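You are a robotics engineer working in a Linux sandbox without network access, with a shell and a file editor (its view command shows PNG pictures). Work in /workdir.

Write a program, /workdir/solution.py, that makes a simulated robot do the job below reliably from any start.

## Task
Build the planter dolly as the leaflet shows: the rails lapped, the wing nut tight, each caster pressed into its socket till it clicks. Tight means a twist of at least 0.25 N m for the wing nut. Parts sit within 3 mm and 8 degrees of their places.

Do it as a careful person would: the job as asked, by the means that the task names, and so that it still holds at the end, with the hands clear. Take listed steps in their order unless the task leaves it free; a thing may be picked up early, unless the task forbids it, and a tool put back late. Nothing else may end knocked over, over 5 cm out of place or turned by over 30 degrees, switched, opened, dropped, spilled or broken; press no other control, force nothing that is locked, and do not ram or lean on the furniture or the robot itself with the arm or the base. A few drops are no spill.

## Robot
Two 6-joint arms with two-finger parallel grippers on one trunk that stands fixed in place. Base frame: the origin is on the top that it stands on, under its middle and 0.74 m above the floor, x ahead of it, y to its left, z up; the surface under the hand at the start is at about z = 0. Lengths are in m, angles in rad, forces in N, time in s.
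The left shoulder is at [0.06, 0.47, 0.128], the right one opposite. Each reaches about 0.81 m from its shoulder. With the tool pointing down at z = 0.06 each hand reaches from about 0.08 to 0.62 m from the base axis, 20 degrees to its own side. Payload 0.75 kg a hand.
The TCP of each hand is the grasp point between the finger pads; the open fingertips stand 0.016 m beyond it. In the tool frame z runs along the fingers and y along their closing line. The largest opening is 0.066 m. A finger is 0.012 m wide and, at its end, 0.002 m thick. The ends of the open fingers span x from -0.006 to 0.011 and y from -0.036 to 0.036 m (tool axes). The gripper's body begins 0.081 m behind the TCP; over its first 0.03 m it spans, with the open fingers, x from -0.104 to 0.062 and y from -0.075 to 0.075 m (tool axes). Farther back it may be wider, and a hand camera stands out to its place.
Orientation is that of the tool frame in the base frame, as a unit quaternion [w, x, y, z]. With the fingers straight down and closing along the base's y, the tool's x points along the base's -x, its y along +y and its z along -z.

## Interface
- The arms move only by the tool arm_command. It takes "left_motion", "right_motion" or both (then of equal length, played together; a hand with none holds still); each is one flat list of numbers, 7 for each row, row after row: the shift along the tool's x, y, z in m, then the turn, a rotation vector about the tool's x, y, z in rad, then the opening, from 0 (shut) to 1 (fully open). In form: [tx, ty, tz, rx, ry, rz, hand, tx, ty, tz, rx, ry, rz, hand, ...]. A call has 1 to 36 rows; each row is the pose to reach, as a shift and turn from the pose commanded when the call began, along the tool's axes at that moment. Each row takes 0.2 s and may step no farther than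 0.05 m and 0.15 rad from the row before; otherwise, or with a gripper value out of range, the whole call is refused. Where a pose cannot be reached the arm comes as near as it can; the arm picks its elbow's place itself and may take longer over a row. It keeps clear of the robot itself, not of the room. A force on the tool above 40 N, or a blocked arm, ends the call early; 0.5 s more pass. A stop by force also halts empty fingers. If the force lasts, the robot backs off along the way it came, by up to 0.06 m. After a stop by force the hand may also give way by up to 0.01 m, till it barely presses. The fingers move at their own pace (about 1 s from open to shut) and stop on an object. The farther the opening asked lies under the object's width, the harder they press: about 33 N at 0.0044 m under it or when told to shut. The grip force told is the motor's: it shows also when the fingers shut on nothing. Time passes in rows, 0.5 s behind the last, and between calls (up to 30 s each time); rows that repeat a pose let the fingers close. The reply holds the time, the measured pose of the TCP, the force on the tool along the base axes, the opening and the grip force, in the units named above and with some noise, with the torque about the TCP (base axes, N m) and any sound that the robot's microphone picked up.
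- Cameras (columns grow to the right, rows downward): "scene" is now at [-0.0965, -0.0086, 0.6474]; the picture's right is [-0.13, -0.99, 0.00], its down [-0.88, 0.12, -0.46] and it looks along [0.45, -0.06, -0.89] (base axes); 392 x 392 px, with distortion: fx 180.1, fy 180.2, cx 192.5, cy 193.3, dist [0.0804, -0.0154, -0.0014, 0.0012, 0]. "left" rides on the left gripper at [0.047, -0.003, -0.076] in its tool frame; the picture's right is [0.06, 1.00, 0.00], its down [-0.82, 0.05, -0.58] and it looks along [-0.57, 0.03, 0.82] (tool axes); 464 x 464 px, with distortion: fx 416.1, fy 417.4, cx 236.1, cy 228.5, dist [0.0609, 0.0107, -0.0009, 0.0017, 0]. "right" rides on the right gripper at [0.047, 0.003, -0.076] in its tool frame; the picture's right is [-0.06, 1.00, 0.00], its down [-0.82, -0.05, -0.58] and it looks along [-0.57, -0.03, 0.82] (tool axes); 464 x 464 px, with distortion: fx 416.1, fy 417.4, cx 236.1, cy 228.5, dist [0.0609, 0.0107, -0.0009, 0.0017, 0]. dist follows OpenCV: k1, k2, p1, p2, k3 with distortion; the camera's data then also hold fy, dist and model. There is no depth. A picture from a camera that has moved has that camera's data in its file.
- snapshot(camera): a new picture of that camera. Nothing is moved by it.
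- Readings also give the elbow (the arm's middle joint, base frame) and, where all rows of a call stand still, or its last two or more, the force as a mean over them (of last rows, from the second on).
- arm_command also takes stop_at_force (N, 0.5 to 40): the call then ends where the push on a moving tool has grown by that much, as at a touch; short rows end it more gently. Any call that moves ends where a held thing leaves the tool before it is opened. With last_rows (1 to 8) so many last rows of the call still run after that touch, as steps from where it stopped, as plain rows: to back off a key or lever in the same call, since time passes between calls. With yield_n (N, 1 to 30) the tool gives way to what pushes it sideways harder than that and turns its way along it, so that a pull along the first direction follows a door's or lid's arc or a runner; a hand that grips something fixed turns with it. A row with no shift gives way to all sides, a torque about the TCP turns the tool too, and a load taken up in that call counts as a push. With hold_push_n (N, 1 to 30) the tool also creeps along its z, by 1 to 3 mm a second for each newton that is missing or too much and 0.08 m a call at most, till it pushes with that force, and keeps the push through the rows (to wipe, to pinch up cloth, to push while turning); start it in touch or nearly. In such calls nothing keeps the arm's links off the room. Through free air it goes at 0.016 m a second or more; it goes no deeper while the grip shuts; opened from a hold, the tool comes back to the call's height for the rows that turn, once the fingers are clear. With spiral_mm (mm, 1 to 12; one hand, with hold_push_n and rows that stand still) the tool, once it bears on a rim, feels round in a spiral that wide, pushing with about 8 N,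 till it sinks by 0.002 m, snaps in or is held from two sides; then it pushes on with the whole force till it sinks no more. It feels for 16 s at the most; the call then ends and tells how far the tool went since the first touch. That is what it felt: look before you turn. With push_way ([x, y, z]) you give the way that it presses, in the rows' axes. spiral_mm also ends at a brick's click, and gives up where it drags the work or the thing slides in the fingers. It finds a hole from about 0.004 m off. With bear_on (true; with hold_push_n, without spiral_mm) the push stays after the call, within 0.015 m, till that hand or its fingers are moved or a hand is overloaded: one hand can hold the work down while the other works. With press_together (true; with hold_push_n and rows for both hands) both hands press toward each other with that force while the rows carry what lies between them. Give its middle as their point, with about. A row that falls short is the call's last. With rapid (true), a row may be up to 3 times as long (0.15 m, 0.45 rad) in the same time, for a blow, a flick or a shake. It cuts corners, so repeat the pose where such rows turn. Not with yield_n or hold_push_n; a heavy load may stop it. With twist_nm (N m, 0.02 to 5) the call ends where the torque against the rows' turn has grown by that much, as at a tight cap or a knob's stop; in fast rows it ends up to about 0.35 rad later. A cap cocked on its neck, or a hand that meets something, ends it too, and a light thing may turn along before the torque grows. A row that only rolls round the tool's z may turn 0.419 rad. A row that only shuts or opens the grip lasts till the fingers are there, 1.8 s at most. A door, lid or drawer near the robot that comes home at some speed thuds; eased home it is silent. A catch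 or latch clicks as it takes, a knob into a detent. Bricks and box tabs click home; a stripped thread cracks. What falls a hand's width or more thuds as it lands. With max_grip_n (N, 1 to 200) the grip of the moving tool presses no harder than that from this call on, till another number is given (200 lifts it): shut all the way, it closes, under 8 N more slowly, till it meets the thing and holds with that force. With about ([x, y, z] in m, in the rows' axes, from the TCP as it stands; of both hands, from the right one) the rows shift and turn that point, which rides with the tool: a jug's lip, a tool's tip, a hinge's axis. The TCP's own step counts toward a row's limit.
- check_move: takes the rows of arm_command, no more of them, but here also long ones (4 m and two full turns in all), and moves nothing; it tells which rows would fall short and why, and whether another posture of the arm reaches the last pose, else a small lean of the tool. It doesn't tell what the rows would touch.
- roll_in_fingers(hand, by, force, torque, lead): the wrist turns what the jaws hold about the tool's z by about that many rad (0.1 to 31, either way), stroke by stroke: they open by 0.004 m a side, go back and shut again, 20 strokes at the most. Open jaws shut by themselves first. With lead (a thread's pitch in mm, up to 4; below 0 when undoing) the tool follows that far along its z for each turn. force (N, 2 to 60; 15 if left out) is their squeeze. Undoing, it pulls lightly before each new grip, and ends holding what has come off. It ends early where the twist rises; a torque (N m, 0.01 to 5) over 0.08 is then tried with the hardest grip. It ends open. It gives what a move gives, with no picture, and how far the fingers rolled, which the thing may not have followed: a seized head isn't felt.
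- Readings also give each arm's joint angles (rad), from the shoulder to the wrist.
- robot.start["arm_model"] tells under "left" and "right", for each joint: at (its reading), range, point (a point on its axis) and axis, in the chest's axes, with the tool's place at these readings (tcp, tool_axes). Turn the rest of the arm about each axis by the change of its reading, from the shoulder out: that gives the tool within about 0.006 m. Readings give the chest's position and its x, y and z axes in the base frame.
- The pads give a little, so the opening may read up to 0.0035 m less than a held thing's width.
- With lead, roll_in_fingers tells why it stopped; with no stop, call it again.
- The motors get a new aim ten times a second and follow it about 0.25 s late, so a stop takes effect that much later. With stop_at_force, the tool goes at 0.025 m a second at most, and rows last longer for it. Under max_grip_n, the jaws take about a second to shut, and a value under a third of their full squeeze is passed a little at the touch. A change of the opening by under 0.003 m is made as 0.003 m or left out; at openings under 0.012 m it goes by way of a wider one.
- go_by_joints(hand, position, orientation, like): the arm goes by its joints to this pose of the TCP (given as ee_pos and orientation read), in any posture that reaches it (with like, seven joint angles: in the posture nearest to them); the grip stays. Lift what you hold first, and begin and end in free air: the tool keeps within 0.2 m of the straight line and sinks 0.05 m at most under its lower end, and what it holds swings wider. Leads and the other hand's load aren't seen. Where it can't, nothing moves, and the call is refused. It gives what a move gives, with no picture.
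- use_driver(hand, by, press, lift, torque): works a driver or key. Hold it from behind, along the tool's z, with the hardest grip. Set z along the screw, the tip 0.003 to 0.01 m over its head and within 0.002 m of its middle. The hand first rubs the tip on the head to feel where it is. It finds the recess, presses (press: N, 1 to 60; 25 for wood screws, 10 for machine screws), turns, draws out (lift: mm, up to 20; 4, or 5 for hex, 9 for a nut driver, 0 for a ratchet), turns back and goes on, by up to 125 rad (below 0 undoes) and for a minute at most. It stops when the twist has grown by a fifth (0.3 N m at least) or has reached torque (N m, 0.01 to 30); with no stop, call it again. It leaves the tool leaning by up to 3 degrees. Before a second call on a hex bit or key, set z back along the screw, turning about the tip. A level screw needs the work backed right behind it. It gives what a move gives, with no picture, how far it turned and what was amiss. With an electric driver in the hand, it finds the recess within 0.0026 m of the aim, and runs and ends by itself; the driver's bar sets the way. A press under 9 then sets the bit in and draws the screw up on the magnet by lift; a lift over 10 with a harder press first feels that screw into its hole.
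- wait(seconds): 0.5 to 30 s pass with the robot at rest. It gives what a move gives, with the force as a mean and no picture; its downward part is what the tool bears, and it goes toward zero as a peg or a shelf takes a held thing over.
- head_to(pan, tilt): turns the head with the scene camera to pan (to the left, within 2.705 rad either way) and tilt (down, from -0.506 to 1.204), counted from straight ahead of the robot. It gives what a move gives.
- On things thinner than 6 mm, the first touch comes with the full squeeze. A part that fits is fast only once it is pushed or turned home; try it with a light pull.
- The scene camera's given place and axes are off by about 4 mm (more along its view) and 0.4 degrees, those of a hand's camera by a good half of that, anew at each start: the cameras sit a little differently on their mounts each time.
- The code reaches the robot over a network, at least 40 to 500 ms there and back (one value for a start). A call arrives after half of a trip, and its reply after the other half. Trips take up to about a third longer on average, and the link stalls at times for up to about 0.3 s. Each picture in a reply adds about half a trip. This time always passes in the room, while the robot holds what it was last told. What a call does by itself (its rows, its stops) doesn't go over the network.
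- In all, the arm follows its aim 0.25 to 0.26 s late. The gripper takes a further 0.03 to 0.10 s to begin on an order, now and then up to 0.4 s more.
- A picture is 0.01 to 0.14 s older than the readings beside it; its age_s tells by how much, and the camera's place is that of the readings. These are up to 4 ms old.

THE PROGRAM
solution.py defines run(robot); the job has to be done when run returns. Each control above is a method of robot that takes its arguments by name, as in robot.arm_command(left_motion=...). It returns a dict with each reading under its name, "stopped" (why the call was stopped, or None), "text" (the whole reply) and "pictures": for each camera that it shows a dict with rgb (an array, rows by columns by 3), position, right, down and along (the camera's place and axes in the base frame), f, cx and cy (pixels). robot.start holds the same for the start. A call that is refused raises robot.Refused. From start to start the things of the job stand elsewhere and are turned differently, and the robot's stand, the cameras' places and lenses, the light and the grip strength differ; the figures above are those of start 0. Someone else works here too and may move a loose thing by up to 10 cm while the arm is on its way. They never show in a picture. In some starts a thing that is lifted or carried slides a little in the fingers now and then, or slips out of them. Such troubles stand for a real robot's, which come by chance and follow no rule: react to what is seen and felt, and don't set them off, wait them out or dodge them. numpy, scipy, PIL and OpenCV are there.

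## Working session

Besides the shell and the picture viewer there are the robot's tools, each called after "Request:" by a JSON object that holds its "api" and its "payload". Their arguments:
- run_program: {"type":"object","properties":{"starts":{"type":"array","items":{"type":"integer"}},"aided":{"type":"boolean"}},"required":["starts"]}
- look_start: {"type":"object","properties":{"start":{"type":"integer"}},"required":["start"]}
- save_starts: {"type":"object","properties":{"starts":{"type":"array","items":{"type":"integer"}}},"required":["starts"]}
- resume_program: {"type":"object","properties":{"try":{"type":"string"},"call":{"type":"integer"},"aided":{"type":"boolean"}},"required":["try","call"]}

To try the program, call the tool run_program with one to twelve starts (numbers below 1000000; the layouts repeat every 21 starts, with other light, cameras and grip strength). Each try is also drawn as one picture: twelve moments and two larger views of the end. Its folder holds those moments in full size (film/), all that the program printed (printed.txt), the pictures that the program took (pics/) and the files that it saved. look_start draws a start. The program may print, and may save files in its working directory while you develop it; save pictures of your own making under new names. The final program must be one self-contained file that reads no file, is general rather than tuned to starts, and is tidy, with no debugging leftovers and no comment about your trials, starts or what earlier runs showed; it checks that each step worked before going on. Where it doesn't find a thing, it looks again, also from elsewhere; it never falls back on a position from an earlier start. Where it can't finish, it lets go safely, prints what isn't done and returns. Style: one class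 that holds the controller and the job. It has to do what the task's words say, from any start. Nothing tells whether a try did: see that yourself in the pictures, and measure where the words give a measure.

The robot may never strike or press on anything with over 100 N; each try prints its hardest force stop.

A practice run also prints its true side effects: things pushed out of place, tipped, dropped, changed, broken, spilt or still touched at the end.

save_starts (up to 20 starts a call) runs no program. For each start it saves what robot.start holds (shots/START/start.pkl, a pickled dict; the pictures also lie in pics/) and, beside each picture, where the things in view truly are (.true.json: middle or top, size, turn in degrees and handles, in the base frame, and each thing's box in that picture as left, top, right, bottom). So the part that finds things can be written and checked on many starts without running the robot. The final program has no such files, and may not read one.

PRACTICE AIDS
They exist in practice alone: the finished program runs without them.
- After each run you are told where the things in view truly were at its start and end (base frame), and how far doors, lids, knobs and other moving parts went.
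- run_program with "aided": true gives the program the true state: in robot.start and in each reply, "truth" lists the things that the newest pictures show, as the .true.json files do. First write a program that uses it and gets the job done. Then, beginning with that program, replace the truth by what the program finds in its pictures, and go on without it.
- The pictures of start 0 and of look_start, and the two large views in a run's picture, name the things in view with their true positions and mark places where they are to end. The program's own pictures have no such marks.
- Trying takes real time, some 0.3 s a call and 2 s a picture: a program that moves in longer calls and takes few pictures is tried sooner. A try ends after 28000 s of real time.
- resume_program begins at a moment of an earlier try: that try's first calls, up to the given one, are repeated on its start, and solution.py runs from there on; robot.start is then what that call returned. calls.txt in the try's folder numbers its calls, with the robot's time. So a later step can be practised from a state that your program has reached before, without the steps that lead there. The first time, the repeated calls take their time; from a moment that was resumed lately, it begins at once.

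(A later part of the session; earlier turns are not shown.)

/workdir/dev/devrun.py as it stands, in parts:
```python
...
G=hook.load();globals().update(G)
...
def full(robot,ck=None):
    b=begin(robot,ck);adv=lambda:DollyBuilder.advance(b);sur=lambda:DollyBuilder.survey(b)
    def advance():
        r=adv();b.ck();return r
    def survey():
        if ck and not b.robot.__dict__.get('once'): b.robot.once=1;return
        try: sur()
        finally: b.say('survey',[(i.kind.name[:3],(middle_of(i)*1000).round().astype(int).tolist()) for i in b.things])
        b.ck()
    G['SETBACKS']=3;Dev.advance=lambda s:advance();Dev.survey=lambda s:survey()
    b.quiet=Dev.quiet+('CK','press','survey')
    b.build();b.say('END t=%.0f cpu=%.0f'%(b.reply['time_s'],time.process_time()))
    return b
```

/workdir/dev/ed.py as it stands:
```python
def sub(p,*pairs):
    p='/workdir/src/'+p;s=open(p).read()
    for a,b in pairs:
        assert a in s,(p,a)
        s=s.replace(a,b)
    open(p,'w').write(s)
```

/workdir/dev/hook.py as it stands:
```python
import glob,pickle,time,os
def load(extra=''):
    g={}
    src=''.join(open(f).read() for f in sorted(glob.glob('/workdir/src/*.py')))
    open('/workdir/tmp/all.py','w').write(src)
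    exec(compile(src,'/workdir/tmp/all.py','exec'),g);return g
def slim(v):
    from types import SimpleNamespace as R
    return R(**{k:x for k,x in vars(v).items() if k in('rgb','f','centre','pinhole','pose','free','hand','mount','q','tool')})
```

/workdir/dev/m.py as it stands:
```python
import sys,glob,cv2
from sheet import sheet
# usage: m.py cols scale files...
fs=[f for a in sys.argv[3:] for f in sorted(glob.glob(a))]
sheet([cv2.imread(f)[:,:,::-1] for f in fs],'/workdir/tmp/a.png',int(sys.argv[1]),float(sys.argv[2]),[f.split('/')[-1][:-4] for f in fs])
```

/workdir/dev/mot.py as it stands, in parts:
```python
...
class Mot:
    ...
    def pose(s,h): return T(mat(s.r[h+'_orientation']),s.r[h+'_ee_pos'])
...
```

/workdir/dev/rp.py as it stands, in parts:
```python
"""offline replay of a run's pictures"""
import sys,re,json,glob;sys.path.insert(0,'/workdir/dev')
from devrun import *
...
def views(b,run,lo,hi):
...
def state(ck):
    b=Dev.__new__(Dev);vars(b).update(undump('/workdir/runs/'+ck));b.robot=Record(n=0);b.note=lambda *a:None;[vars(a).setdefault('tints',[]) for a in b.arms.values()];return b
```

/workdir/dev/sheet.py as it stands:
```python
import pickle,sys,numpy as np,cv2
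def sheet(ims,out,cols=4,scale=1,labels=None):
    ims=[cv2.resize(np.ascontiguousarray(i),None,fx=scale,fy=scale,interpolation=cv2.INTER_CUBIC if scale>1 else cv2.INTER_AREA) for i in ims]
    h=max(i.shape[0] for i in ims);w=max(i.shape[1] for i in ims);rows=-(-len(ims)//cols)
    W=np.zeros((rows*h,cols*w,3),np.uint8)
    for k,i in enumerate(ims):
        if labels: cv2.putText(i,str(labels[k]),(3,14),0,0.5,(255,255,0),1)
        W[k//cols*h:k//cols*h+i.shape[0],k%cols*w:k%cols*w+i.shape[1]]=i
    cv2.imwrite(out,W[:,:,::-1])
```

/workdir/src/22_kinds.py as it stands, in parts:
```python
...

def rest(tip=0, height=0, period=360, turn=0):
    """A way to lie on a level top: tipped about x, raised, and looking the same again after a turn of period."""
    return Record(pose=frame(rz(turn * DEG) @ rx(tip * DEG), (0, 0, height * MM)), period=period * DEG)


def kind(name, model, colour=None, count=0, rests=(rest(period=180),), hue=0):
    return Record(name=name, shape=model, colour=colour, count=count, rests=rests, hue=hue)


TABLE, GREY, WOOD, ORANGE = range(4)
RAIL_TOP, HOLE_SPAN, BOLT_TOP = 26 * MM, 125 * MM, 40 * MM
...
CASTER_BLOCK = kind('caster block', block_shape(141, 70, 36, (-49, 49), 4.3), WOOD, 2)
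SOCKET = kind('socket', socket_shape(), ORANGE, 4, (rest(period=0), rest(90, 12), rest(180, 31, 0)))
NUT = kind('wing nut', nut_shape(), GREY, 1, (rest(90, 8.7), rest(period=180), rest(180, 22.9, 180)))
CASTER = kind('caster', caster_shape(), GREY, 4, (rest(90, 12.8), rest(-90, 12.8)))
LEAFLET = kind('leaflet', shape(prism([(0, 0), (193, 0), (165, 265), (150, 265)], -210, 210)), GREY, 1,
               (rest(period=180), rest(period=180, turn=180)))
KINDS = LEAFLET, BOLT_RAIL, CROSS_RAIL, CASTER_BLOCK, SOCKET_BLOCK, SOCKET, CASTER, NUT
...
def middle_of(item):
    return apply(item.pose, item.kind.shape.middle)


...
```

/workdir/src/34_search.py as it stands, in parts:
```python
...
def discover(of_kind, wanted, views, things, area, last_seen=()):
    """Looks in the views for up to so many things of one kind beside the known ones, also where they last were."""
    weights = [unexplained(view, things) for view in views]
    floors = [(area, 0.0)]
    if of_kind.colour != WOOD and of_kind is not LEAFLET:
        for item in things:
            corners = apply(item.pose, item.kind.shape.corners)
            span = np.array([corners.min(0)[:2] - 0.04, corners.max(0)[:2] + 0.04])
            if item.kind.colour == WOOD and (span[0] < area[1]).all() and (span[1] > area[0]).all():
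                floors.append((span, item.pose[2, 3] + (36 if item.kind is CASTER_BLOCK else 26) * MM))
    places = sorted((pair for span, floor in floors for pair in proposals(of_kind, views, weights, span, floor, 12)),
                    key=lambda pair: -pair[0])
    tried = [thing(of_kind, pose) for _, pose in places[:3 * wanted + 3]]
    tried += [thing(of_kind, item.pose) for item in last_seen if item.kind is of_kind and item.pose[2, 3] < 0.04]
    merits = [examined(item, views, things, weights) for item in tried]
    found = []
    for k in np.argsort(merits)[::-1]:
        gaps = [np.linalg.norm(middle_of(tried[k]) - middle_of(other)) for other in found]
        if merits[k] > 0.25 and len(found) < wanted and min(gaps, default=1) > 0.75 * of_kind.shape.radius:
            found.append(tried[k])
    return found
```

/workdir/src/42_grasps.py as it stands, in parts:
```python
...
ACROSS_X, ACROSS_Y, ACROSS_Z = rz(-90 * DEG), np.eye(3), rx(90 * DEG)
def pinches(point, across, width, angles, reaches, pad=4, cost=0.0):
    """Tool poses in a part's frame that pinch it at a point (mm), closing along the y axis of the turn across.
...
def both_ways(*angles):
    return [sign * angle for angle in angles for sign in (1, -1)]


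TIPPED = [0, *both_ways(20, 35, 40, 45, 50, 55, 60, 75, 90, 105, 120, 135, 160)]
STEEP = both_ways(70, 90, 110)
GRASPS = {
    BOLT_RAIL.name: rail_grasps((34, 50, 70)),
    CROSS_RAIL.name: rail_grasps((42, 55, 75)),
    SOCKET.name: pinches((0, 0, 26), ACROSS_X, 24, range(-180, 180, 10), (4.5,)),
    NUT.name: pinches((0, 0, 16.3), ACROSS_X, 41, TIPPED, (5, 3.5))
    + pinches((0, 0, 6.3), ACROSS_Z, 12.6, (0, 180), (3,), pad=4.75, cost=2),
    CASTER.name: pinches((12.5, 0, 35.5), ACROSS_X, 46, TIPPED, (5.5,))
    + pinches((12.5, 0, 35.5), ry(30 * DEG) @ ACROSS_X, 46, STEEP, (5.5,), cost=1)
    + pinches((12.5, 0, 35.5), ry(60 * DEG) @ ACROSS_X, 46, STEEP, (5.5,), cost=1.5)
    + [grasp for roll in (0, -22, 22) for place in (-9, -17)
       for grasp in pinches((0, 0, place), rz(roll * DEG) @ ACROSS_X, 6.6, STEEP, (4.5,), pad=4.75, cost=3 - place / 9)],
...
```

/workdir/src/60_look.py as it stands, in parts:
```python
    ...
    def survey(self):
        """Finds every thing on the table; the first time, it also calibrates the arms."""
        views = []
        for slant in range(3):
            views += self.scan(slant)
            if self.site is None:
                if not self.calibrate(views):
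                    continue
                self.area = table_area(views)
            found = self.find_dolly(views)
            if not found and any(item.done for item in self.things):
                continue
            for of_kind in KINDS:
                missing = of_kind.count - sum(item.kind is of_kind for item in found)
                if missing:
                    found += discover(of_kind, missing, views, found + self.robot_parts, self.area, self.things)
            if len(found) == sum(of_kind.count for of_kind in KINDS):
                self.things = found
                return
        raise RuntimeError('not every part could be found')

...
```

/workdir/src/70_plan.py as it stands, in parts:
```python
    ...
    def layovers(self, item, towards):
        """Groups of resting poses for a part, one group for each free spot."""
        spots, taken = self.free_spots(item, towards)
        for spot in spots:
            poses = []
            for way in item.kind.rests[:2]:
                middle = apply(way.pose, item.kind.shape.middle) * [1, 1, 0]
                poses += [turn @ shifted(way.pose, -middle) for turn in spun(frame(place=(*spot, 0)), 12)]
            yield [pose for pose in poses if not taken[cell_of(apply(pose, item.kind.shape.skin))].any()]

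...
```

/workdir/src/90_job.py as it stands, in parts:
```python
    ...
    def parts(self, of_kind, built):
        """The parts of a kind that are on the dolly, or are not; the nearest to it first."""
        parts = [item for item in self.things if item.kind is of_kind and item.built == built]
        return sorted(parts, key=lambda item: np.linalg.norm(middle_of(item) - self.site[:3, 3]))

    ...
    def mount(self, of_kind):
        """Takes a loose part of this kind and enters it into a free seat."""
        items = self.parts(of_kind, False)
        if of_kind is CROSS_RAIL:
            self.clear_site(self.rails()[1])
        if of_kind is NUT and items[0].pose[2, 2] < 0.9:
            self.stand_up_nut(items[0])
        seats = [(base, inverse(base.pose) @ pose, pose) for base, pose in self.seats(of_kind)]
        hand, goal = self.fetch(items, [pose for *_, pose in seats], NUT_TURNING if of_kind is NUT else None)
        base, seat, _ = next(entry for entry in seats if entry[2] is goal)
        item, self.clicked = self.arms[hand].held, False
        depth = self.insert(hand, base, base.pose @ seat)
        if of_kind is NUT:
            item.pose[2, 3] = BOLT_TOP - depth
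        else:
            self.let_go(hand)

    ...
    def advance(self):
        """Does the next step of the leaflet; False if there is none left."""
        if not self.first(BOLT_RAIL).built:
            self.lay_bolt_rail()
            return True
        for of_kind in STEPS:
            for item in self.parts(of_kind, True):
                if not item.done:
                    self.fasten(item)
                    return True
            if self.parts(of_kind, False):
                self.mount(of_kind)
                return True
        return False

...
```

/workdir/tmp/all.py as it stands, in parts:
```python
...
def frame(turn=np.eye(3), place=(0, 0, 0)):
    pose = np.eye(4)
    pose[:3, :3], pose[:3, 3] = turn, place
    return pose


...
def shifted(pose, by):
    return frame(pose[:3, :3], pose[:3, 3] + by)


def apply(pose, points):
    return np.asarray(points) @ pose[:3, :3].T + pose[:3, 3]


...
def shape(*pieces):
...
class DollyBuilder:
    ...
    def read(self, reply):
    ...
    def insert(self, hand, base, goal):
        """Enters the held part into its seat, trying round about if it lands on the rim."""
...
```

View /workdir/tmp/a.png

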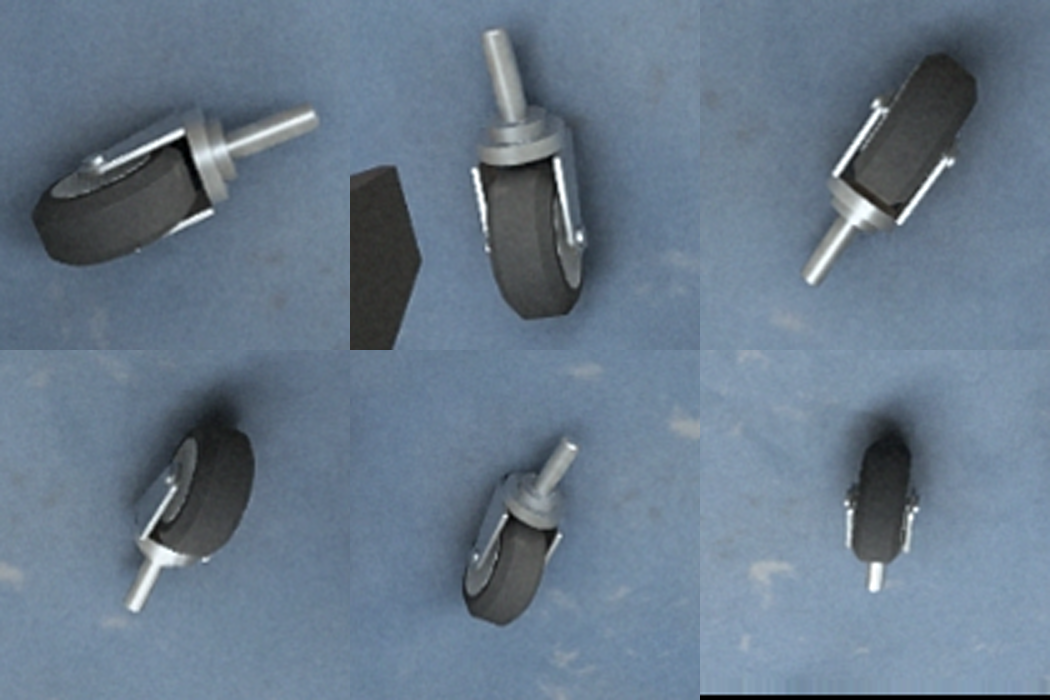

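```bash
cd /workdir; cat > tmp/e.py <<'EOF'
import sys; sys.path.insert(0,'/workdir/dev')
from ed import sub
s=open('/workdir/src/22_kinds.py').read()
a=s.index('def rest(');b=s.index('TABLE, GREY')
s=s[:a]+'''def kind(name, model, colour=None, count=0, rests=((0, 0, 180),), hue=0):
    """rests: its ways to lie on a level top, in degrees: tipped about x, then about y, and the turn after which
    it looks the same again."""
    poses = [frame(ry(pitch * DEG) @ rx(roll * DEG)) for roll, pitch, _ in rests]
    rests = [Record(pose=shifted(pose, -UP * apply(pose, model.corners)[:, 2].min()), period=period * DEG)
             for pose, (*_, period) in zip(poses, rests)]
    return Record(name=name, shape=model, colour=colour, count=count, rests=rests, hue=hue)


'''+s[b:]
open('/workdir/src/22_kinds.py','w').write(s)
sub('22_kinds.py',
("(rest(period=0), rest(90, 12), rest(180, 31, 0))","((0, 0, 0), (90, 0, 360), (180, 0, 0), (76, 0, 360))"),
("(rest(90, 8.7), rest(period=180), rest(180, 22.9, 180))","((90, 0, 360), (0, 0, 180), (124, 0, 360))"),
("(rest(90, 12.8), rest(-90, 12.8))","((90, 0, 360), (-90, 0, 360), (0, -95, 360), (0, 61, 360))"),
("(rest(period=180), rest(period=180, turn=180))","((0, 0, 180), (180, 180, 180))"))
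sub('42_grasps.py',
("range(-180, 180, 10), (4.5,)),","range(-180, 180, 10), (4.5,))\n    + pinches((0, 0, 9), ACROSS_X, 14.8, both_ways(90, 120, 135, 150), (4.5,), cost=2),"),
("TIPPED, (5, 3.5))","TIPPED, (5, 3.5))\n    + pinches((0, 0, 16.3), ACROSS_X, 41, both_ways(120), (2,), cost=3)"),
("""    + [grasp for roll""","""    + [grasp for tread in (-55, -20, 15, 50, 85) for grasp in
       pinches(ry(tread * DEG) @ UP * 18 + AXLE, ACROSS_Y, 19.2, (tread - 15, tread, tread + 15), (4.5,), cost=1)]
    + [grasp for roll"""),
("STEEP = both_ways(70, 90, 110)\n","STEEP = both_ways(70, 90, 110)\nAXLE = 12.5, 0, 35.5\n"),
("pinches((12.5, 0, 35.5),","pinches(AXLE,"))
sub('34_search.py',
("""    if of_kind.colour != WOOD and of_kind is not LEAFLET:
        for item in things:""","""    if of_kind.name in GRASPS:
        for item in things:"""),
("""            span = np.array([corners.min(0)[:2] - 0.04, corners.max(0)[:2] + 0.04])
""","""            span = np.array([corners.min(0)[:2] - of_kind.shape.radius, corners.max(0)[:2] + of_kind.shape.radius])
"""))
sub('70_plan.py',("for way in item.kind.rests[:2]:","for way in item.kind.rests[:3 if item.kind is CASTER else 2]:"))
sub('60_look.py',
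("""            if len(found) == sum(of_kind.count for of_kind in KINDS):
                self.things = found
                return
        raise RuntimeError('not every part could be found')""",
"""            lacking = [k for k in KINDS if sum(item.kind is k for item in found) < k.count]
            if not lacking or (slant > 0 and all(k in (NUT, SOCKET, CASTER) for k in lacking)):
                self.things = found
                return
        raise RuntimeError('the rails, the blocks and the leaflet could not all be found')"""))
sub('90_job.py',
("""            if self.parts(of_kind, False):
                self.mount(of_kind)
                return True
""","""            if len(self.parts(of_kind, True)) < of_kind.count:
                self.mount(of_kind)
                return True
"""),
("""        items = self.parts(of_kind, False)
""","""        items = self.parts(of_kind, False)
        if not items:
            raise RuntimeError(f'a {of_kind.name} is missing')
"""))
EOF
python3 tmp/e.py
cat > dev/d1.py <<'EOF'
from rp import *
for k in (SOCKET,NUT,CASTER,LEAFLET):
  for r in k.rests:
    c=apply(r.pose,k.shape.corners);low=c[c[:,2]<.0004];print(k.name,(r.pose[:3,3]*1000).round(1),'support',(low.min(0)[:2]*1000).round(),(low.max(0)[:2]*1000).round(),'h',round(c[:,2].max()*1000))
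b=state('034_start1/ck625.pkl');V=views(b,'034_start1',633,920)
ex=G['examined']
def examined(item,views,things,weights):
    p=middle_of(item);m=ex(item,views,things,weights)
    if item.kind in(CASTER,) and m>.2: print('   ',item.kind.name,(p*1000).round(),(middle_of(item)*1000).round(),item.pose[2,:3].round(2),round(m,2))
    return m
G['examined']=examined
b.scan=lambda s:V[22*s:22*s+22];t=time.time()
b.survey();print(time.time()-t,[(i.kind.name[:3],(middle_of(i)*1000).round().astype(int).tolist()) for i in b.things])
EOF
cd dev; python3 d1.py
```

```text
socket [0. 0. 0.] support [-6. -6.] [6. 6.] h 31
socket [ 0.  0. 12.] support [ -2. -31.] [  2. -19.] h 24
socket [ 0.  0. 31.] support [-12. -12.] [12. 12.] h 31
socket [0. 0. 7.] support [ -2. -21.] [ 2. -3.] h 26
wing nut [0.  0.  8.7] support [ -2. -13.] [ 2. -0.] h 17
wing nut [0. 0. 0.] support [-9. -9.] [9. 9.] h 23
wing nut [ 0.   0.  14.3] support [-16. -18.] [16. -6.] h 21
caster [ 0.  0. 13.] support [-0. -9.] [-0. -4.] h 26
caster [ 0.  0. 13.] support [0. 4.] [0. 9.] h 26
caster [ 0.   0.  13.8] support [-39.  -7.] [-8.  7.] h 46
caster [ 0.   0.  16.6] support [35. -7.] [40.  7.] h 46
leaflet [0. 0. 0.] support [   0. -210.] [193. 210.] h 265
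leaflet [0. 0. 0.] support [-193. -210.] [  0. 210.] h 265
    caster [ 322. -586.   13.] [ 321. -586.   13.] [0. 1. 0.] 0.54
    caster [ 533. -482.   13.] [ 533. -482.   13.] [ 0.  1. -0.] 0.48
    caster [ 522. -475.   13.] [ 525. -474.   13.] [-0. -1.  0.] 0.38
    caster [ 310. -577.   13.] [ 312. -578.   13.] [ 0. -1.  0.] 0.38
    caster [ 402. -318.   24.] [ 402. -316.   23.] [ 1.    0.   -0.09] 0.43
    caster [ 317. -580.   13.] [ 316. -581.   13.] [-0. -1.  0.] 0.31
    caster [ 321. -587.   14.] [ 321. -586.   14.] [ 0.  1. -0.] 0.54
    caster [ 533. -482.   13.] [ 533. -482.   13.] [ 0.  1. -0.] 0.49
10.712690114974976 [('bol', [200, -111, 20]), ('cro', [199, -111, 13]), ('soc', [204, -237, 23]), ('soc', [324, -111, 23]), ('soc', [195, 13, 23]), ('soc', [74, -114, 23]), ('cas', [327, -100, 55]), ('win', [199, -111, 37]), ('lea', [638, -59, 133]), ('cas', [322, -454, 19]), ('cas', [216, -414, 18]), ('soc', [281, 126, 13]), ('cas', [321, -586, 14]), ('cas', [533, -482, 13]), ('cas', [402, -316, 23])]
```

```bash
cd /workdir; sed -i 's/(0, 61, 360)/(0, 60, 360)/' src/22_kinds.py; cat > solution.py <<'EOF'
import sys; sys.path.insert(0,'/workdir/dev')
from devrun import *
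def run(robot):
    full(robot)
EOF
sed -i "s/b.quiet=Dev.quiet+('CK','press','survey')/b.quiet=Dev.quiet+('CK','press','survey','insert')/" dev/devrun.py
```

```text
(no output)
```

Request:
{"api": "run_program", "payload": {"starts": [2,3,4,5,6,7], "aided": true}}

```text
start 2: the program ran to its end; ended at 1873 s after 1083 calls; force stops 0; side effects: none; picture: runs/035_start2/film.png
truly, at the start (base frame, m): bolt rail middle [0.416, 0.019, 0.02], turned 23.0 degrees; cross rail middle [0.401, 0.486, 0.013], turned -75.0 degrees; caster socket middle [0.197, 0.238, 0.016], turned -117.0 degrees; caster socket middle [0.157, 0.363, 0.016], turned -11.0 degrees; caster socket middle [0.283, 0.237, 0.016], turned 76.0 degrees; caster socket middle [0.089, 0.189, 0.016], turned 137.0 degrees; wing nut middle [0.313, 0.156, 0.009], turned 125.0 degrees; stem caster middle [0.153, 0.092, 0.013], turned -79.0 degrees; stem caster middle [0.43, -0.297, 0.013], turned -39.0 degrees; stem caster middle [0.244, -0.283, 0.013], turned 112.0 degrees; stem caster middle [0.102, -0.066, 0.013], turned 37.0 degrees; caster block middle [0.32, -0.155, 0.018], turned -90.0 degrees; caster block middle [0.215, -0.115, 0.018], turned -90.0 degrees; socket block middle [0.28, 0.425, 0.013], turned -90.0 degrees; leaflet middle [0.691, 0.077, 0.133], turned -93.0 degrees
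truly, at the end (base frame, m): bolt rail middle [0.303, 0.055, 0.02], turned 27.0 degrees; cross rail middle [0.303, 0.055, 0.013], turned -62.0 degrees; caster socket middle [0.192, -0.003, 0.023], turned -41.0 degrees; caster socket middle [0.363, -0.055, 0.023], turned 108.0 degrees; caster socket middle [0.414, 0.112, 0.023], turned -134.0 degrees; wing nut middle [0.303, 0.055, 0.038], turned 100.0 degrees; stem caster middle [0.238, 0.174, 0.054], turned 120.0 degrees; stem caster middle [0.43, -0.297, 0.013], turned -39.0 degrees; stem caster middle [0.244, -0.283, 0.013], turned 112.0 degrees; stem caster middle [0.399, 0.246, 0.013], turned 150.0 degrees; socket block middle [0.28, 0.425, 0.013], turned -90.0 degrees
Setback: the socket does not go in
Setback: there is no free way for the left arm
Setback: the socket is not where it was
Setback: the socket is not where it was
Setback: the caster does not go in
Setback: the socket is not where it was
Not fitted: 3 x caster
#1083 END t=1873 cpu=145

start 3: the program ran to its end; ended at 543 s after 250 calls; force stops 0; side effects: none; picture: runs/035_start3/film.png
truly, at the start (base frame, m): bolt rail middle [0.409, -0.06, 0.02], turned 94.0 degrees; cross rail middle [0.438, 0.341, 0.013], turned -63.0 degrees; caster socket middle [0.238, 0.112, 0.016], turned -60.0 degrees; caster socket middle [0.179, 0.005, 0.016], turned 16.0 degrees; caster socket middle [0.2, 0.346, 0.016], turned 47.0 degrees; caster socket middle [0.495, 0.081, 0.016], turned -178.0 degrees; wing nut middle [0.094, 0.211, 0.009], turned 108.0 degrees; stem caster middle [0.232, -0.332, 0.013], turned 143.0 degrees; stem caster middle [0.158, -0.34, 0.013], turned -120.0 degrees; stem caster middle [0.271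, -0.047, 0.013], turned -61.0 degrees; stem caster middle [0.319, -0.365, 0.013], turned 56.0 degrees; caster block middle [0.32, -0.255, 0.018], turned -90.0 degrees; caster block middle [0.215, -0.215, 0.018], turned -90.0 degrees; socket block middle [0.28, 0.325, 0.013], turned -90.0 degrees; leaflet middle [0.669, -0.086, 0.133], turned -92.0 degrees
truly, at the end (base frame, m): bolt rail middle [0.256, -0.001, 0.02], turned -146.0 degrees; cross rail middle [0.256, -0.001, 0.013], turned 124.0 degrees; caster socket middle [0.238, 0.112, 0.016], turned -60.0 degrees; caster socket middle [0.179, 0.005, 0.016], turned 16.0 degrees; caster socket middle [0.2, 0.346, 0.016], turned 47.0 degrees; caster socket middle [0.495, 0.081, 0.016], turned -178.0 degrees; wing nut middle [0.094, 0.211, 0.009], turned 108.0 degrees; stem caster middle [0.232, -0.332, 0.013], turned 143.0 degrees; stem caster middle [0.158, -0.34, 0.013], turned -120.0 degrees; stem caster middle [0.103, -0.18, 0.013], turned -89.0 degrees; stem caster middle [0.319, -0.365, 0.013], turned 56.0 degrees; socket block middle [0.28, 0.325, 0.013], turned -90.0 degrees; caster block middle [0.32, -0.255, 0.018], turned -90.0 degrees
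Setback: the cross rail is not down in its seat
Setback: the cross rail is not down in its seat
Setback: the cross rail is not down in its seat
Not fitted: 1 x cross rail, 1 x wing nut, 4 x socket, 4 x caster
#250 END t=543 cpu=76

start 4: the program ran to its end; ended at 2165 s after 1091 calls; force stops 0; side effects: none; picture: runs/035_start4/film.png
truly, at the start (base frame, m): bolt rail middle [0.49, -0.135, 0.02], turned 97.0 degrees; cross rail middle [0.161, 0.137, 0.013], turned -67.0 degrees; caster socket middle [0.384, 0.141, 0.016], turned 161.0 degrees; caster socket middle [0.395, -0.045, 0.016], turned -77.0 degrees; caster socket middle [0.175, -0.067, 0.016], turned 106.0 degrees; caster socket middle [0.538, 0.075, 0.016], turned 67.0 degrees; wing nut middle [0.266, -0.181, 0.009], turned 92.0 degrees; stem caster middle [0.097, -0.267, 0.013], turned 112.0 degrees; stem caster middle [0.394, -0.199, 0.013], turned -18.0 degrees; stem caster middle [0.326, -0.308, 0.013], turned 98.0 degrees; stem caster middle [0.303, -0.084, 0.013], turned -131.0 degrees; socket block middle [0.28, 0.125, 0.013], turned -90.0 degrees; caster block middle [0.215, -0.415, 0.018], turned -90.0 degrees; caster block middle [0.32, -0.455, 0.018], turned -90.0 degrees; leaflet middle [0.687, -0.193, 0.133], turned -87.0 degrees
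truly, at the end (base frame, m): bolt rail middle [0.172, -0.09, 0.02], turned -160.0 degrees; cross rail middle [0.172, -0.09, 0.013], turned -69.0 degrees; caster socket middle [0.128, 0.027, 0.023], turned -145.0 degrees; caster socket middle [0.217, -0.206, 0.023], turned 132.0 degrees; wing nut middle [0.172, -0.09, 0.038], turned 98.0 degrees; stem caster middle [0.292, -0.037, 0.054], turned 79.0 degrees; stem caster middle [0.221, -0.197, 0.054], turned 66.0 degrees; stem caster middle [0.05, -0.122, 0.054], turned 113.0 degrees; stem caster middle [0.131, 0.15, 0.013], turned 30.0 degrees; caster block middle [0.32, -0.455, 0.018], turned -90.0 degrees; caster block middle [0.215, -0.415, 0.018], turned -90.0 degrees
Setback: the cross rail is not where it was
Setback: the socket is not where it was
Setback: the socket is not where it was
Setback: there is no free way for the right arm
Setback: the socket is not where it was
Setback: the caster slipped out of the fingers
Setback: the socket is not where it was
Not fitted: 1 x caster
#1091 END t=2165 cpu=162

start 5: the program ran to its end; ended at 1442 s after 884 calls; force stops 0; side effects: none; picture: runs/035_start5/film.png
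truly, at the start (base frame, m): bolt rail middle [0.448, -0.104, 0.02], turned 88.0 degrees; cross rail middle [0.33, 0.402, 0.013], turned -15.0 degrees; caster socket middle [0.483, 0.112, 0.016], turned 123.0 degrees; caster socket middle [0.225, 0.289, 0.016], turned -49.0 degrees; caster socket middle [0.2, 0.116, 0.016], turned -60.0 degrees; caster socket middle [0.142, 0.278, 0.016], turned 177.0 degrees; wing nut middle [0.273, 0.038, 0.009], turned -15.0 degrees; stem caster middle [0.315, -0.054, 0.013], turned -147.0 degrees; stem caster middle [0.071, -0.17, 0.013], turned -22.0 degrees; stem caster middle [0.313, -0.502, 0.013], turned -166.0 degrees; stem caster middle [0.447, -0.329, 0.013], turned -154.0 degrees; caster block middle [0.32, -0.355, 0.018], turned -90.0 degrees; caster block middle [0.215, -0.315, 0.018], turned -90.0 degrees; socket block middle [0.28, 0.225, 0.013], turned -90.0 degrees; leaflet middle [0.642, -0.079, 0.133], turned -82.0 degrees
truly, at the end (base frame, m): bolt rail middle [0.278, -0.054, 0.02], turned 137.0 degrees; cross rail middle [0.278, -0.054, 0.013], turned 48.0 degrees; caster socket middle [0.361, 0.04, 0.023], turned 102.0 degrees; wing nut middle [0.278, -0.054, 0.038], turned -56.0 degrees; stem caster middle [0.36, 0.051, 0.054], turned 95.0 degrees; stem caster middle [0.191, -0.157, 0.054], turned -116.0 degrees; stem caster middle [0.182, 0.021, 0.054], turned -116.0 degrees; stem caster middle [0.361, -0.145, 0.054], turned -146.0 degrees; caster block middle [0.32, -0.355, 0.018], turned -90.0 degrees; caster block middle [0.215, -0.315, 0.018], turned -90.0 degrees
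Setback: the socket is not where it was
Setback: the caster is not where it was
The dolly is built.
#884 END t=1442 cpu=96

start 6: the program ran to its end; ended at 1465 s after 764 calls; force stops 0; side effects: none; picture: runs/035_start6/film.png
truly, at the start (base frame, m): bolt rail middle [0.443, -0.065, 0.02], turned 100.0 degrees; cross rail middle [0.191, 0.022, 0.013], turned 92.0 degrees; caster socket middle [0.412, 0.19, 0.016], turned -151.0 degrees; caster socket middle [0.284, -0.162, 0.016], turned -179.0 degrees; caster socket middle [0.266, -0.231, 0.016], turned 16.0 degrees; caster socket middle [0.333, 0.031, 0.016], turned 73.0 degrees; wing nut middle [0.14, -0.308, 0.009], turned 120.0 degrees; stem caster middle [0.307, -0.289, 0.013], turned 87.0 degrees; stem caster middle [0.436, -0.429, 0.013], turned 26.0 degrees; stem caster middle [0.074, -0.12, 0.013], turned 67.0 degrees; stem caster middle [0.347, -0.597, 0.013], turned 144.0 degrees; caster block middle [0.32, -0.455, 0.018], turned -90.0 degrees; caster block middle [0.215, -0.415, 0.018], turned -90.0 degrees; leaflet middle [0.663, -0.282, 0.133], turned -88.0 degrees; socket block middle [0.28, 0.125, 0.013], turned -90.0 degrees
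truly, at the end (base frame, m): bolt rail middle [0.347, -0.189, 0.02], turned 74.0 degrees; cross rail middle [0.347, -0.189, 0.013], turned 165.0 degrees; caster socket middle [0.467, -0.221, 0.023], turned -123.0 degrees; caster socket middle [0.311, -0.309, 0.023], turned 180.0 degrees; caster socket middle [0.226, -0.156, 0.023], turned 17.0 degrees; caster socket middle [0.381, -0.069, 0.023], turned 71.0 degrees; wing nut middle [0.347, -0.189, 0.038], turned 28.0 degrees; stem caster middle [0.398, 0.09, 0.013], turned -90.0 degrees; stem caster middle [0.458, -0.36, 0.013], turned -7.0 degrees; stem caster middle [0.074, -0.12, 0.013], turned 67.0 degrees; stem caster middle [0.347, -0.597, 0.013], turned 144.0 degrees; caster block middle [0.32, -0.455, 0.018], turned -90.0 degrees; caster block middle [0.215, -0.415, 0.018], turned -90.0 degrees
Setback: the fingers missed the socket
Setback: the socket is not where it was
Setback: the socket is not where it was
Setback: the socket is not where it was
Not fitted: 4 x caster
#764 END t=1464 cpu=137

start 7: the program ran to its end; ended at 634 s after 303 calls; force stops 0; side effects: none; picture: runs/035_start7/film.png
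truly, at the start (base frame, m): bolt rail middle [0.415, -0.117, 0.02], turned -3.0 degrees; cross rail middle [0.118, 0.092, 0.013], turned 92.0 degrees; caster socket middle [0.204, 0.229, 0.016], turned 77.0 degrees; caster socket middle [0.23, 0.299, 0.016], turned -156.0 degrees; caster socket middle [0.451, -0.032, 0.016], turned -67.0 degrees; caster socket middle [0.296, -0.175, 0.016], turned -1.0 degrees; wing nut middle [0.208, -0.153, 0.009], turned -102.0 degrees; stem caster middle [0.231, -0.269, 0.013], turned -148.0 degrees; stem caster middle [0.468, -0.239, 0.013], turned -155.0 degrees; stem caster middle [0.091, -0.136, 0.013], turned 99.0 degrees; stem caster middle [0.309, -0.342, 0.013], turned -113.0 degrees; socket block middle [0.28, 0.125, 0.013], turned -90.0 degrees; caster block middle [0.298, -0.434, 0.018], turned -101.0 degrees; caster block middle [0.215, -0.415, 0.018], turned -90.0 degrees; leaflet middle [0.693, -0.149, 0.133], turned -92.0 degrees
truly, at the end (base frame, m): bolt rail middle [0.212, -0.06, 0.02], turned 105.0 degrees; cross rail middle [0.212, -0.059, 0.013], turned 15.0 degrees; caster socket middle [0.204, 0.229, 0.016], turned 77.0 degrees; caster socket middle [0.23, 0.299, 0.016], turned -156.0 degrees; caster socket middle [0.451, -0.032, 0.016], turned -67.0 degrees; caster socket middle [0.296, -0.175, 0.016], turned -1.0 degrees; wing nut middle [0.163, -0.149, 0.012], turned -119.0 degrees; stem caster middle [0.231, -0.269, 0.013], turned -148.0 degrees; stem caster middle [0.468, -0.239, 0.013], turned -155.0 degrees; stem caster middle [0.103, -0.21, 0.013], turned -120.0 degrees; stem caster middle [0.309, -0.342, 0.013], turned -113.0 degrees; caster block middle [0.298, -0.434, 0.018], turned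 -101.0 degrees; caster block middle [0.215, -0.415, 0.018], turned -90.0 degrees
Setback: the cross rail is not down in its seat
Setback: the cross rail is not down in its seat
Setback: the cross rail is not down in its seat
Not fitted: 1 x cross rail, 1 x wing nut, 4 x socket, 4 x caster
#303 END t=634 cpu=76
```

```bash
cd /workdir; for s in 3 7; do echo == $s; grep -v "settle\|survey\|CK" runs/035_start$s/detail.txt | cut -c1-130 | awk -F'[# ]' '{print}' | sed -n '/held cross/,$p' | head -42; done
```

```text
== 3
#88 held cross rail score 0.71/0.60 seen 94 [[-0.8  0.8 -0. ] mm [ 0.1  9.1 -0.1] deg]
#88 sighted bolt rail score 0.65/0.47 seen 60 0.953 [[-0.2  3.6  0. ] mm [-0.   0.   0.1] deg]
#95 feed [ 0.7  -1.56  1.84] [-5.1 13.5 -1.6]
#96 feed [-0.41 -1.93 -1.08] [-2.5  3.3  1.9]
#97 feed [-0.44 -1.77 -1.53] [-1.  -1.2  5.2]
#98 feed [ 0.64  0.68 -8.33] [ 1.2 -4.3  1.8]
#99 feed [  0.98   1.5  -12.43] [-0.5  1.4  1.3]
#100 feed [  1.24   0.71 -13.54] [ 0.8 -3.2  6.1]
#101 feed [  2.11  -0.52 -16.65] [ 1.3 -2.5  3.9]
#102 feed [  2.19  -0.49 -19.66] [ 1.1 -3.8  3. ]
#103 feed [  1.8    0.02 -23.63] [ 1.1 -2.1  9.8]
#104 feed [  1.94  -0.1  -23.87] [ 1.3 -5.8 13.5]
#105 feed [  2.59  -1.3  -24.61] [ 2.  -5.7 15.8]
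#106 insert cross rail 0 24.606
#115 feed [-0.66  1.72  5.72] [-4.5 11.3  0.8]
#116 feed [ 0.28 -0.39  3.13] [-4.7  9.9  0.1]
#117 feed [ 0.45 -0.97  2.85] [-2.2  5.4  7.1]
#118 feed [ 0.47 -1.    2.85] [ 1.3 -3.2 12.8]
#120 press 8 [-0.31  1.58  2.97] [-1.5  3.8 14.3] False False
#121 press 8 [-0.4   1.67  2.96] [ 1.8 -3.2 16.9] False False
#177 feed [ 0.24  0.81 12.1 ] [ 1.1 -1.9  3.1]
#178 feed [-0.95  0.36  7.17] [-2.4  6.1  2.3]
#179 feed [0.4  0.05 2.92] [-3.9 10.8  0.2]
#180 feed [ 0.81 -1.11  2.75] [-5.2 13.   3.5]
#181 feed [ 0.79 -1.08  2.65] [-0.7  0.1 14.6]
#183 press 8 [-0.36  0.82  2.79] [-0.9  3.4 12.4] False False
#184 press 8 [-0.31  0.82  2.76] [ 0.9 -0.9 11.7] False False
#238 feed [ 0.32  0.53 10.  ] [-3.5  7.8  1.1]
#239 feed [-0.31 -0.27  5.82] [-4.8 12.3 -1.2]
#240 feed [-0.56 -0.11  2.65] [-3.6  9.3  0.5]
#241 feed [-0.47 -0.31  2.55] [-4.2  7.2  3.9]
#242 feed [ 0.26 -1.14  2.92] [-6.5 13.3  8.6]
#244 press 8 [-0.88  0.21  3.04] [ 3.7 -7.8 18.9] False False
#245 press 8 [-0.88  0.21  3.04] [-0.3  1.9 12.6] False False
#250 END t=543 cpu=76
== 7
#103 held cross rail score 0.72/0.47 seen 116 [[ 0.1 -1.5  0.9] mm [-0.2 -0.1  0.3] deg]
#103 sighted bolt rail score 0.63/0.54 seen 54 0.899 [[-0.3 -0.4 -0. ] mm [ 0. -0.  0.] deg]
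#112 feed [-0.47 -0.59  1.06] [-5.2 11.6 -2.5]
#113 feed [-0.06 -1.6   0.44] [-0.8  0.9  0.9]
#114 insert cross rail 0 -0.437
#116 held cross rail score 0.72/0.47 seen 116 [[-0.  0.  0.] mm [0. 0. 0.] deg]
#116 sighted bolt rail score 0.64/0.45 seen 49 0.892 [[ 0.2  0.1 -0. ] mm [-0. -0.  0.] deg]
#125 feed [-1.27  2.27 -1.11] [-5.3 11.9 -2.1]
#126 feed [ 0.5  -1.62 -0.6 ] [-6.6 14.9 -0.3]
#127 insert cross rail 0 0.601
#129 held cross rail score 0.72/0.46 seen 116 [[-0. -0.  0.] mm [0. 0. 0.] deg]
#129 sighted bolt rail score 0.63/0.49 seen 55 0.897 [[ 0.2 -0.1 -0. ] mm [-0. -0.  0.] deg]
#138 feed [0.72 0.14 1.22] [-0.1  1.6  0.9]
#139 feed [ 0.13  0.9  -0.54] [-5.9 16.9 -1.4]
#140 feed [ 0.11  0.59 -1.06] [-4.  11.7  3.8]
#141 insert cross rail 1.300 1.057
#143 held cross rail score 0.71/0.45 seen 115 [[0.1 0.  0. ] mm [ 0.  -0.7  0.1] deg]
#143 sighted bolt rail score 0.64/0.49 seen 52 0.885 [[ 0.1  0.1 -0. ] mm [-0. -0.  0.] deg]
#150 feed [-0.31 -0.22 -0.77] [-6.4 17.1 -3.2]
#151 feed [-0.25 -0.68 -2.54] [ 2.6 -7.5  6. ]
#152 feed [-0.24  0.2  -3.01] [-3.  10.6  3.3]
#153 insert cross rail -1.300 3.014
#155 held cross rail score 0.70/0.43 seen 108 [[ 0.3  0.  -0. ] mm [ 0.  -2.3  0.2] deg]
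#155 sighted bolt rail score 0.60/0.48 seen 49 0.872 [[ 0.1  0.1 -0. ] mm [-0.  -0.  -0.1] deg]
#162 feed [ 0.06 -0.41 -3.53] [-3.5  9.1  3.9]
#163 feed [-0.58 -1.44 -8.62] [-5.3 10.5  3.2]
#164 feed [ -1.02  -1.42 -10.41] [ 0.9 -3.3 11. ]
#165 feed [ -1.02  -1.51 -10.5 ] [ 2.5 -6.  16.9]
#166 insert cross rail 1.3j 10.502
#173 feed [ 1.47 -0.79 13.32] [-1.  -3.5  5.5]
#174 feed [ 1.51 -0.63 13.15] [ -2.6 -12.7  11. ]
#176 press 8 [ 0.61 -0.67 13.43] [ 3.1  8.7 15.2] False False
#177 press 8 [ 0.61 -0.77 13.43] [ 3.5  9.2 15.4] False False
#233 feed [ 0.73  0.67 13.32] [ -2.8 -10.4   5.4]
#234 feed [ 0.73  0.82 13.35] [-0.9 -7.3 11.3]
#236 press 8 [-0.63 -2.46 11.1 ] [-1.5 -4.4  8.9] False False
#237 press 8 [-0.74 -2.63 11.14] [-2.  -4.7 10.2] False False
#293 feed [-0.2   0.77 13.56] [-0.9 -2.1  2.1]
#294 feed [-0.22  0.61 11.59] [-2.5 -6.5  6.2]
#295 feed [-0.21  0.63 11.64] [-2.1 -8.5  7.4]
#297 press 8 [-0.33 -0.45 11.43] [ 1.7  7.7 15.1] False False
#298 press 8 [-0.63 -0.53 11.13] [ 2.2  8.6 15.9] False False
```

```bash
cd /workdir; for s in 2 4 5 6; do echo == $s; grep "sighted" runs/035_start$s/detail.txt | awk '{for(i=1;i<=NF;i++) if($i=="score"){split($(i+1),a,"/"); if(a[1]<0.3||a[2]<0.18||$(i+4)<0.5) print}}' | cut -c1-130; grep "insert" runs/035_start$s/detail.txt | cut -c1-60 | tr '\n' ';'; echo; done
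```

```text
== 2
#298 sighted wing nut score 0.14/0.07 seen 152 0.967 [[ 0.  -0.  -0.1] mm [-0.  -0.   4.8] deg]
#722 sighted socket score 0.00/0.00 seen 0 0.000 [[0. 0. 0.] mm [0. 0. 0.] deg]
#864 sighted socket score 0.00/0.00 seen 0 0.000 [[0. 0. 0.] mm [0. 0. 0.] deg]
#1072 sighted socket score 0.11/0.03 seen 60 0.980 [[ 2.3 -2.   0. ] mm [ 0.  0. -0.] deg]
#85 insert cross rail 0 27.186;#148 insert wing nut 0 -3.195;#161 insert wing nut 0 -2.049;#172 insert wing nut 1.300 5.150;#337 insert socket 0 19.196;#369 insert socket 0 1.219;#382 insert socket 0 -1.350;#393 insert socket 1.300 0.452;#407 insert socket -1.300 0.633;#417 insert socket 1.3j 1.022;#428 insert socket (-0-1.3j) 0.335;#504 insert socket 0 -2.320;#517 insert socket 0 19.204;#555 insert socket 0 18.889;#590 insert socket 0 -4.843;#602 insert socket 0 -3.070;#615 insert socket 1.300 0.211;#632 insert socket -1.300 18.878;#801 insert caster 0 3.438;#821 insert caster 0 25.323;#944 insert caster 0 2.896;#955 insert caster 0 3.645;#970 insert caster 1.300 3.709;#980 insert caster -1.300 3.529;#995 insert caster 1.3j 3.903;#1005 insert caster (-0-1.3j) -0.595;
== 4
#67 sighted cross rail score 0.45/0.05 seen 270 0.938 [[ 0.7 -7.8 -0.3] mm [-0.  -0.   0.2] deg]
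#573 sighted socket score 0.00/0.00 seen 0 0.000 [[0. 0. 0.] mm [0. 0. 0.] deg]
#751 sighted socket score 0.00/0.00 seen 0 0.000 [[0. 0. 0.] mm [0. 0. 0.] deg]
#980 sighted socket score 0.00/0.00 seen 0 0.000 [[0. 0. 0.] mm [0. 0. 0.] deg]
#1080 sighted socket score 0.00/0.00 seen 0 0.000 [[0. 0. 0.] mm [0. 0. 0.] deg]
#190 insert cross rail 0 26.990;#241 insert wing nut 0 6.063;#387 insert socket 0 19.106;#431 insert socket 0 19.874;#470 insert socket 0 1.381;#487 insert socket 0 6.970;#548 insert socket 0 19.270;#657 insert caster 0 25.437;#694 insert caster 0 -1.106;#707 insert caster 0 -3.704;#726 insert caster 1.300 25.808;#830 insert caster 0 3.546;#852 insert caster 0 25.639;
== 5
#313 sighted wing nut score 0.19/0.16 seen 141 0.984 [[-0.  -0.1 -0.5] mm [ 0. -0.  5.] deg]
#598 sighted socket score 0.00/0.00 seen 0 0.000 [[0. 0. 0.] mm [0. 0. 0.] deg]
#656 sighted caster score 0.02/0.00 seen 207 0.001 [[-7.9  0.9  0. ] mm [-0. -0.  0.] deg]
#103 insert cross rail 0 -6.498;#122 insert cross rail 0 26.609;#192 insert wing nut 0 6.489;#353 insert socket 0 19.817;#388 insert socket 0 2.775;#400 insert socket 0 -4.126;#416 insert socket 1.300 19.812;#471 insert socket 0 19.431;#532 insert socket 0 18.695;#570 insert caster 0 25.311;#727 insert caster 0 1.385;#742 insert caster 0 3.358;#756 insert caster 1.300 1.053;#777 insert caster -1.300 24.952;#823 insert caster 0 25.409;#867 insert caster 0 25.388;
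== 6
#615 sighted socket score 0.00/0.00 seen 0 0.000 [[0. 0. 0.] mm [0. 0. 0.] deg]
#684 sighted socket score 0.00/0.00 seen 0 0.000 [[0. 0. 0.] mm [0. 0. 0.] deg]
#752 sighted socket score 0.00/0.00 seen 0 0.000 [[0. 0. 0.] mm [0. 0. 0.] deg]
#203 insert cross rail 0 16.274;#258 insert wing nut 0 7.776;#421 insert socket 0 20.025;#462 insert socket 0 19.629;#504 insert socket 0 3.910;#518 insert socket 0 3.692;#535 insert socket 1.300 11.682;#592 insert socket 0 19.146;
```

```bash
cd /workdir; sed -n '/^#1[34][0-9] \|^#1[5-7][0-9] /p' runs/035_start2/detail.txt | cut -c1-110 | grep -v CK | tail -38; echo ...; awk -F'[# ]' '$2>345&&$2<408' runs/035_start2/detail.txt | cut -c1-110
```

```text
#131 settle [-0.33  0.43  1.29]
#131 down left [[0.5 0.1 1.3] mm [-0.3 -0.2 -0.1] deg]
#135 sighted wing nut score 0.44/0.37 seen 114 0.990 [[-0.1 -0.5  0. ] mm [ 0.  -0.  -0.3] deg]
#138 settle [-0.24 -0.83  0.4 ]
#139 shut left [[-0.4 -0.5  0.5] mm [-0.2  0.2  0.2] deg] 16.300
#141 held wing nut score 0.39/0.37 seen 145 [[ 2.  -0.7 -2.2] mm [ 0.2  1.  -0.2] deg]
#141 sighted bolt rail score 0.62/0.53 seen 175 0.979 [[ 1.9 -2.4 -0.1] mm [-0.   0.   0.1] deg]
#144 settle [-0.54  0.98 -1.5 ]
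#145 settle [-0.23 -0.21  0.6 ]
#146 feed [-0.2  -0.38  4.08] [-7.  11.   3.9]
#147 feed [ 0.23 -0.79  3.19] [-8.  13.2  7.6]
#148 insert wing nut 0 -3.195
#150 held wing nut score 0.40/0.38 seen 139 [[0.2 0.  1.4] mm [0.2 2.8 0. ] deg]
#150 sighted bolt rail score 0.60/0.53 seen 91 0.980 [[ 0.3 -0.4 -0.1] mm [-0.  0.  0.] deg]
#153 settle [-0.73  0.67 -1.68]
#154 settle [-0.34 -0.16 -1.48]
#155 settle [-0.41 -0.65 -1.37]
#156 settle [ 0.7  -1.5  -0.99]
#157 settle [ 0.59 -1.1  -0.59]
#158 settle [-0.22 -0.11  0.01]
#159 feed [-0.29 -0.64  3.5 ] [-2.2  3.9  1.1]
#160 feed [-0.27 -0.34  2.05] [-2.4  3.2  6.7]
#161 insert wing nut 0 -2.049
#163 held wing nut score 0.43/0.41 seen 139 [[-0.3 -0.   0.7] mm [0.2 0.  0.1] deg]
#163 sighted bolt rail score 0.74/0.62 seen 119 0.986 [[ 0.  -0.1 -0. ] mm [-0. -0.  0.] deg]
#166 settle [ 0.79  1.25 -1.83]
#167 settle [-0.35  0.25 -0.47]
#168 feed [-0.22 -0.23  0.83] [-2.7  5.   1.1]
#169 feed [-0.45 -0.36 -5.03] [-4.8  8.   0.4]
#170 feed [-0.4  -0.47 -5.15] [-1.4  1.2 11.9]
#171 feed [-0.26 -0.69 -5.15] [-2.   3.  16.1]
#172 insert wing nut 1.300 5.150
#173 stroke 2.587 [291.38  67.78  55.57] 34.334 0.010 16.300
#177 sighted lapped rails score 0.60/0.57 seen 279 1.000 [[ 0.5 -1.   0.1] mm [-0.  -0.  -0.4] deg]
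#177 sighted wing nut score 0.42/0.28 seen 166 0.997 [[ 0.1  0.5 -0.1] mm [0.  0.  0.4] deg]
#178 shut left [[-0.2  1.1 -0.9] mm [ 0.1  0.1 -0.2] deg] 16.300
#179 stroke 2.581 [292.57  67.37  56.58] 33.659 -0.010 16.300
...
#346 feed [0.08 0.37 1.52] [-7.1 12.   7.9]
#347 feed [0.34 0.04 1.54] [-8.5 12.6 11.1]
#349 press 8 [ 0.73 -1.1   1.34] [ 4.5 -6.6 16. ] False False
#350 press 8 [ 0.7  -0.99  1.35] [ 4.3 -5.8 15.9] False False
#351 CK  t=600
#353 sighted socket score 0.69/0.64 seen 93 0.990 [[ 0.4 -0.4  0. ] mm [-0.  0. -0.] deg]
#356 settle [-0.65  0.92 -0.83]
#357 settle [-0.39  0.23 -1.34]
#358 settle [ 0.17 -0.57  0.63]
#359 shut left [[-0.6  0.4 -0.8] mm [ 0.2 -0.1 -0.1] deg] 22.600
#361 held socket score 0.44/0.36 seen 113 [[ 0.4 -0.7  1.7] mm [ 0.2  5.2 -0. ] deg]
#361 sighted bolt rail score 0.73/0.63 seen 82 0.951 [[ 0.1 -0.8  0.1] mm [0.  0.  0.3] deg]
#364 settle [ 0.31  0.04 -0.52]
#365 settle [0.15 0.34 0.09]
#366 feed [-0.24  1.2  -1.21] [-3.1 10.   0.6]
#367 feed [ 0.19 -0.17 -1.22] [-4.3 16.2  5.2]
#368 feed [ 0.15 -0.3  -1.22] [-3.6 11.4  8.5]
#369 insert socket 0 1.219
#371 held socket score 0.48/0.40 seen 113 [[ 0.1 -0.  -0.5] mm [-0.1 -0.2  0. ] deg]
#371 sighted bolt rail score 0.59/0.53 seen 146 0.960 [[ 0.3 -0.9  0. ] mm [-0.   0.  -0.1] deg]
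#374 settle [-0.89  1.21 -0.16]
#375 settle [-0.9   0.53 -2.25]
#376 settle [ 0.22  0.38 -2.05]
#377 settle [ 0.34 -0.36 -1.45]
#378 settle [ 0.33 -0.46 -1.15]
#379 settle [ 0.26 -0.54 -0.65]
#380 feed [ 0.07 -0.87  3.05] [-1.8  3.6  0.9]
#381 feed [-0.05 -0.75  1.35] [-0.8  1.7  2.3]
#382 insert socket 0 -1.350
#384 held socket score 0.48/0.40 seen 114 [[-0. -0.  0.] mm [-0.2  0.1  0. ] deg]
#384 sighted bolt rail score 0.66/0.62 seen 132 0.957 [[-0.3  0.3  0.1] mm [-0.   0.   0.2] deg]
#387 settle [ 0.52 -0.61  1.33]
#388 settle [-0.05  0.93 -1.06]
#389 settle [ 0.17  0.55 -0.06]
#390 feed [ 0.3  -0.24 -0.25] [-2.7 12.2 -1.3]
#391 feed [ 0.34 -0.41 -0.45] [-3.8 12.4  2. ]
#392 feed [ 0.32 -0.47 -0.45] [-1.5  5.2  9. ]
#393 insert socket 1.300 0.452
#395 held socket score 0.48/0.42 seen 114 [[ 0. -0. -0.] mm [-0.3 -0.1  0. ] deg]
#395 sighted bolt rail score 0.64/0.60 seen 146 0.956 [[ 0.2 -0.4  0.1] mm [ 0.   0.  -0.1] deg]
#398 settle [-0.02 -0.75 -0.25]
#399 settle [-0.37  0.28 -0.84]
#400 settle [-0.24  0.32 -1.14]
#401 settle [-0.38  0.69 -0.94]
#402 settle [-0.47  0.38 -0.74]
#403 settle [-0.38  0.28 -0.44]
#404 feed [-0.39 -0.06 -0.54] [-2.9 10.   1.8]
#405 feed [-0.44 -0.15 -0.54] [-5.2 15.7  4.1]
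#406 feed [-0.15 -0.7  -0.63] [-3.5 15.5  9. ]
#407 insert socket -1.300 0.633
```

```bash
cd /workdir; python3 dev/m.py 4 0.36 runs/035_start2/v722_sighted.jpg runs/035_start2/v1072_sighted.jpg runs/035_start4/v573_sighted.jpg runs/035_start6/v615_sighted.jpg runs/035_start4/v067_sighted.jpg runs/035_start2/v298_sighted.jpg runs/035_start5/v656_sighted.jpg runs/035_start7/v155_sighted.jpg
```

```text
(no output)
```

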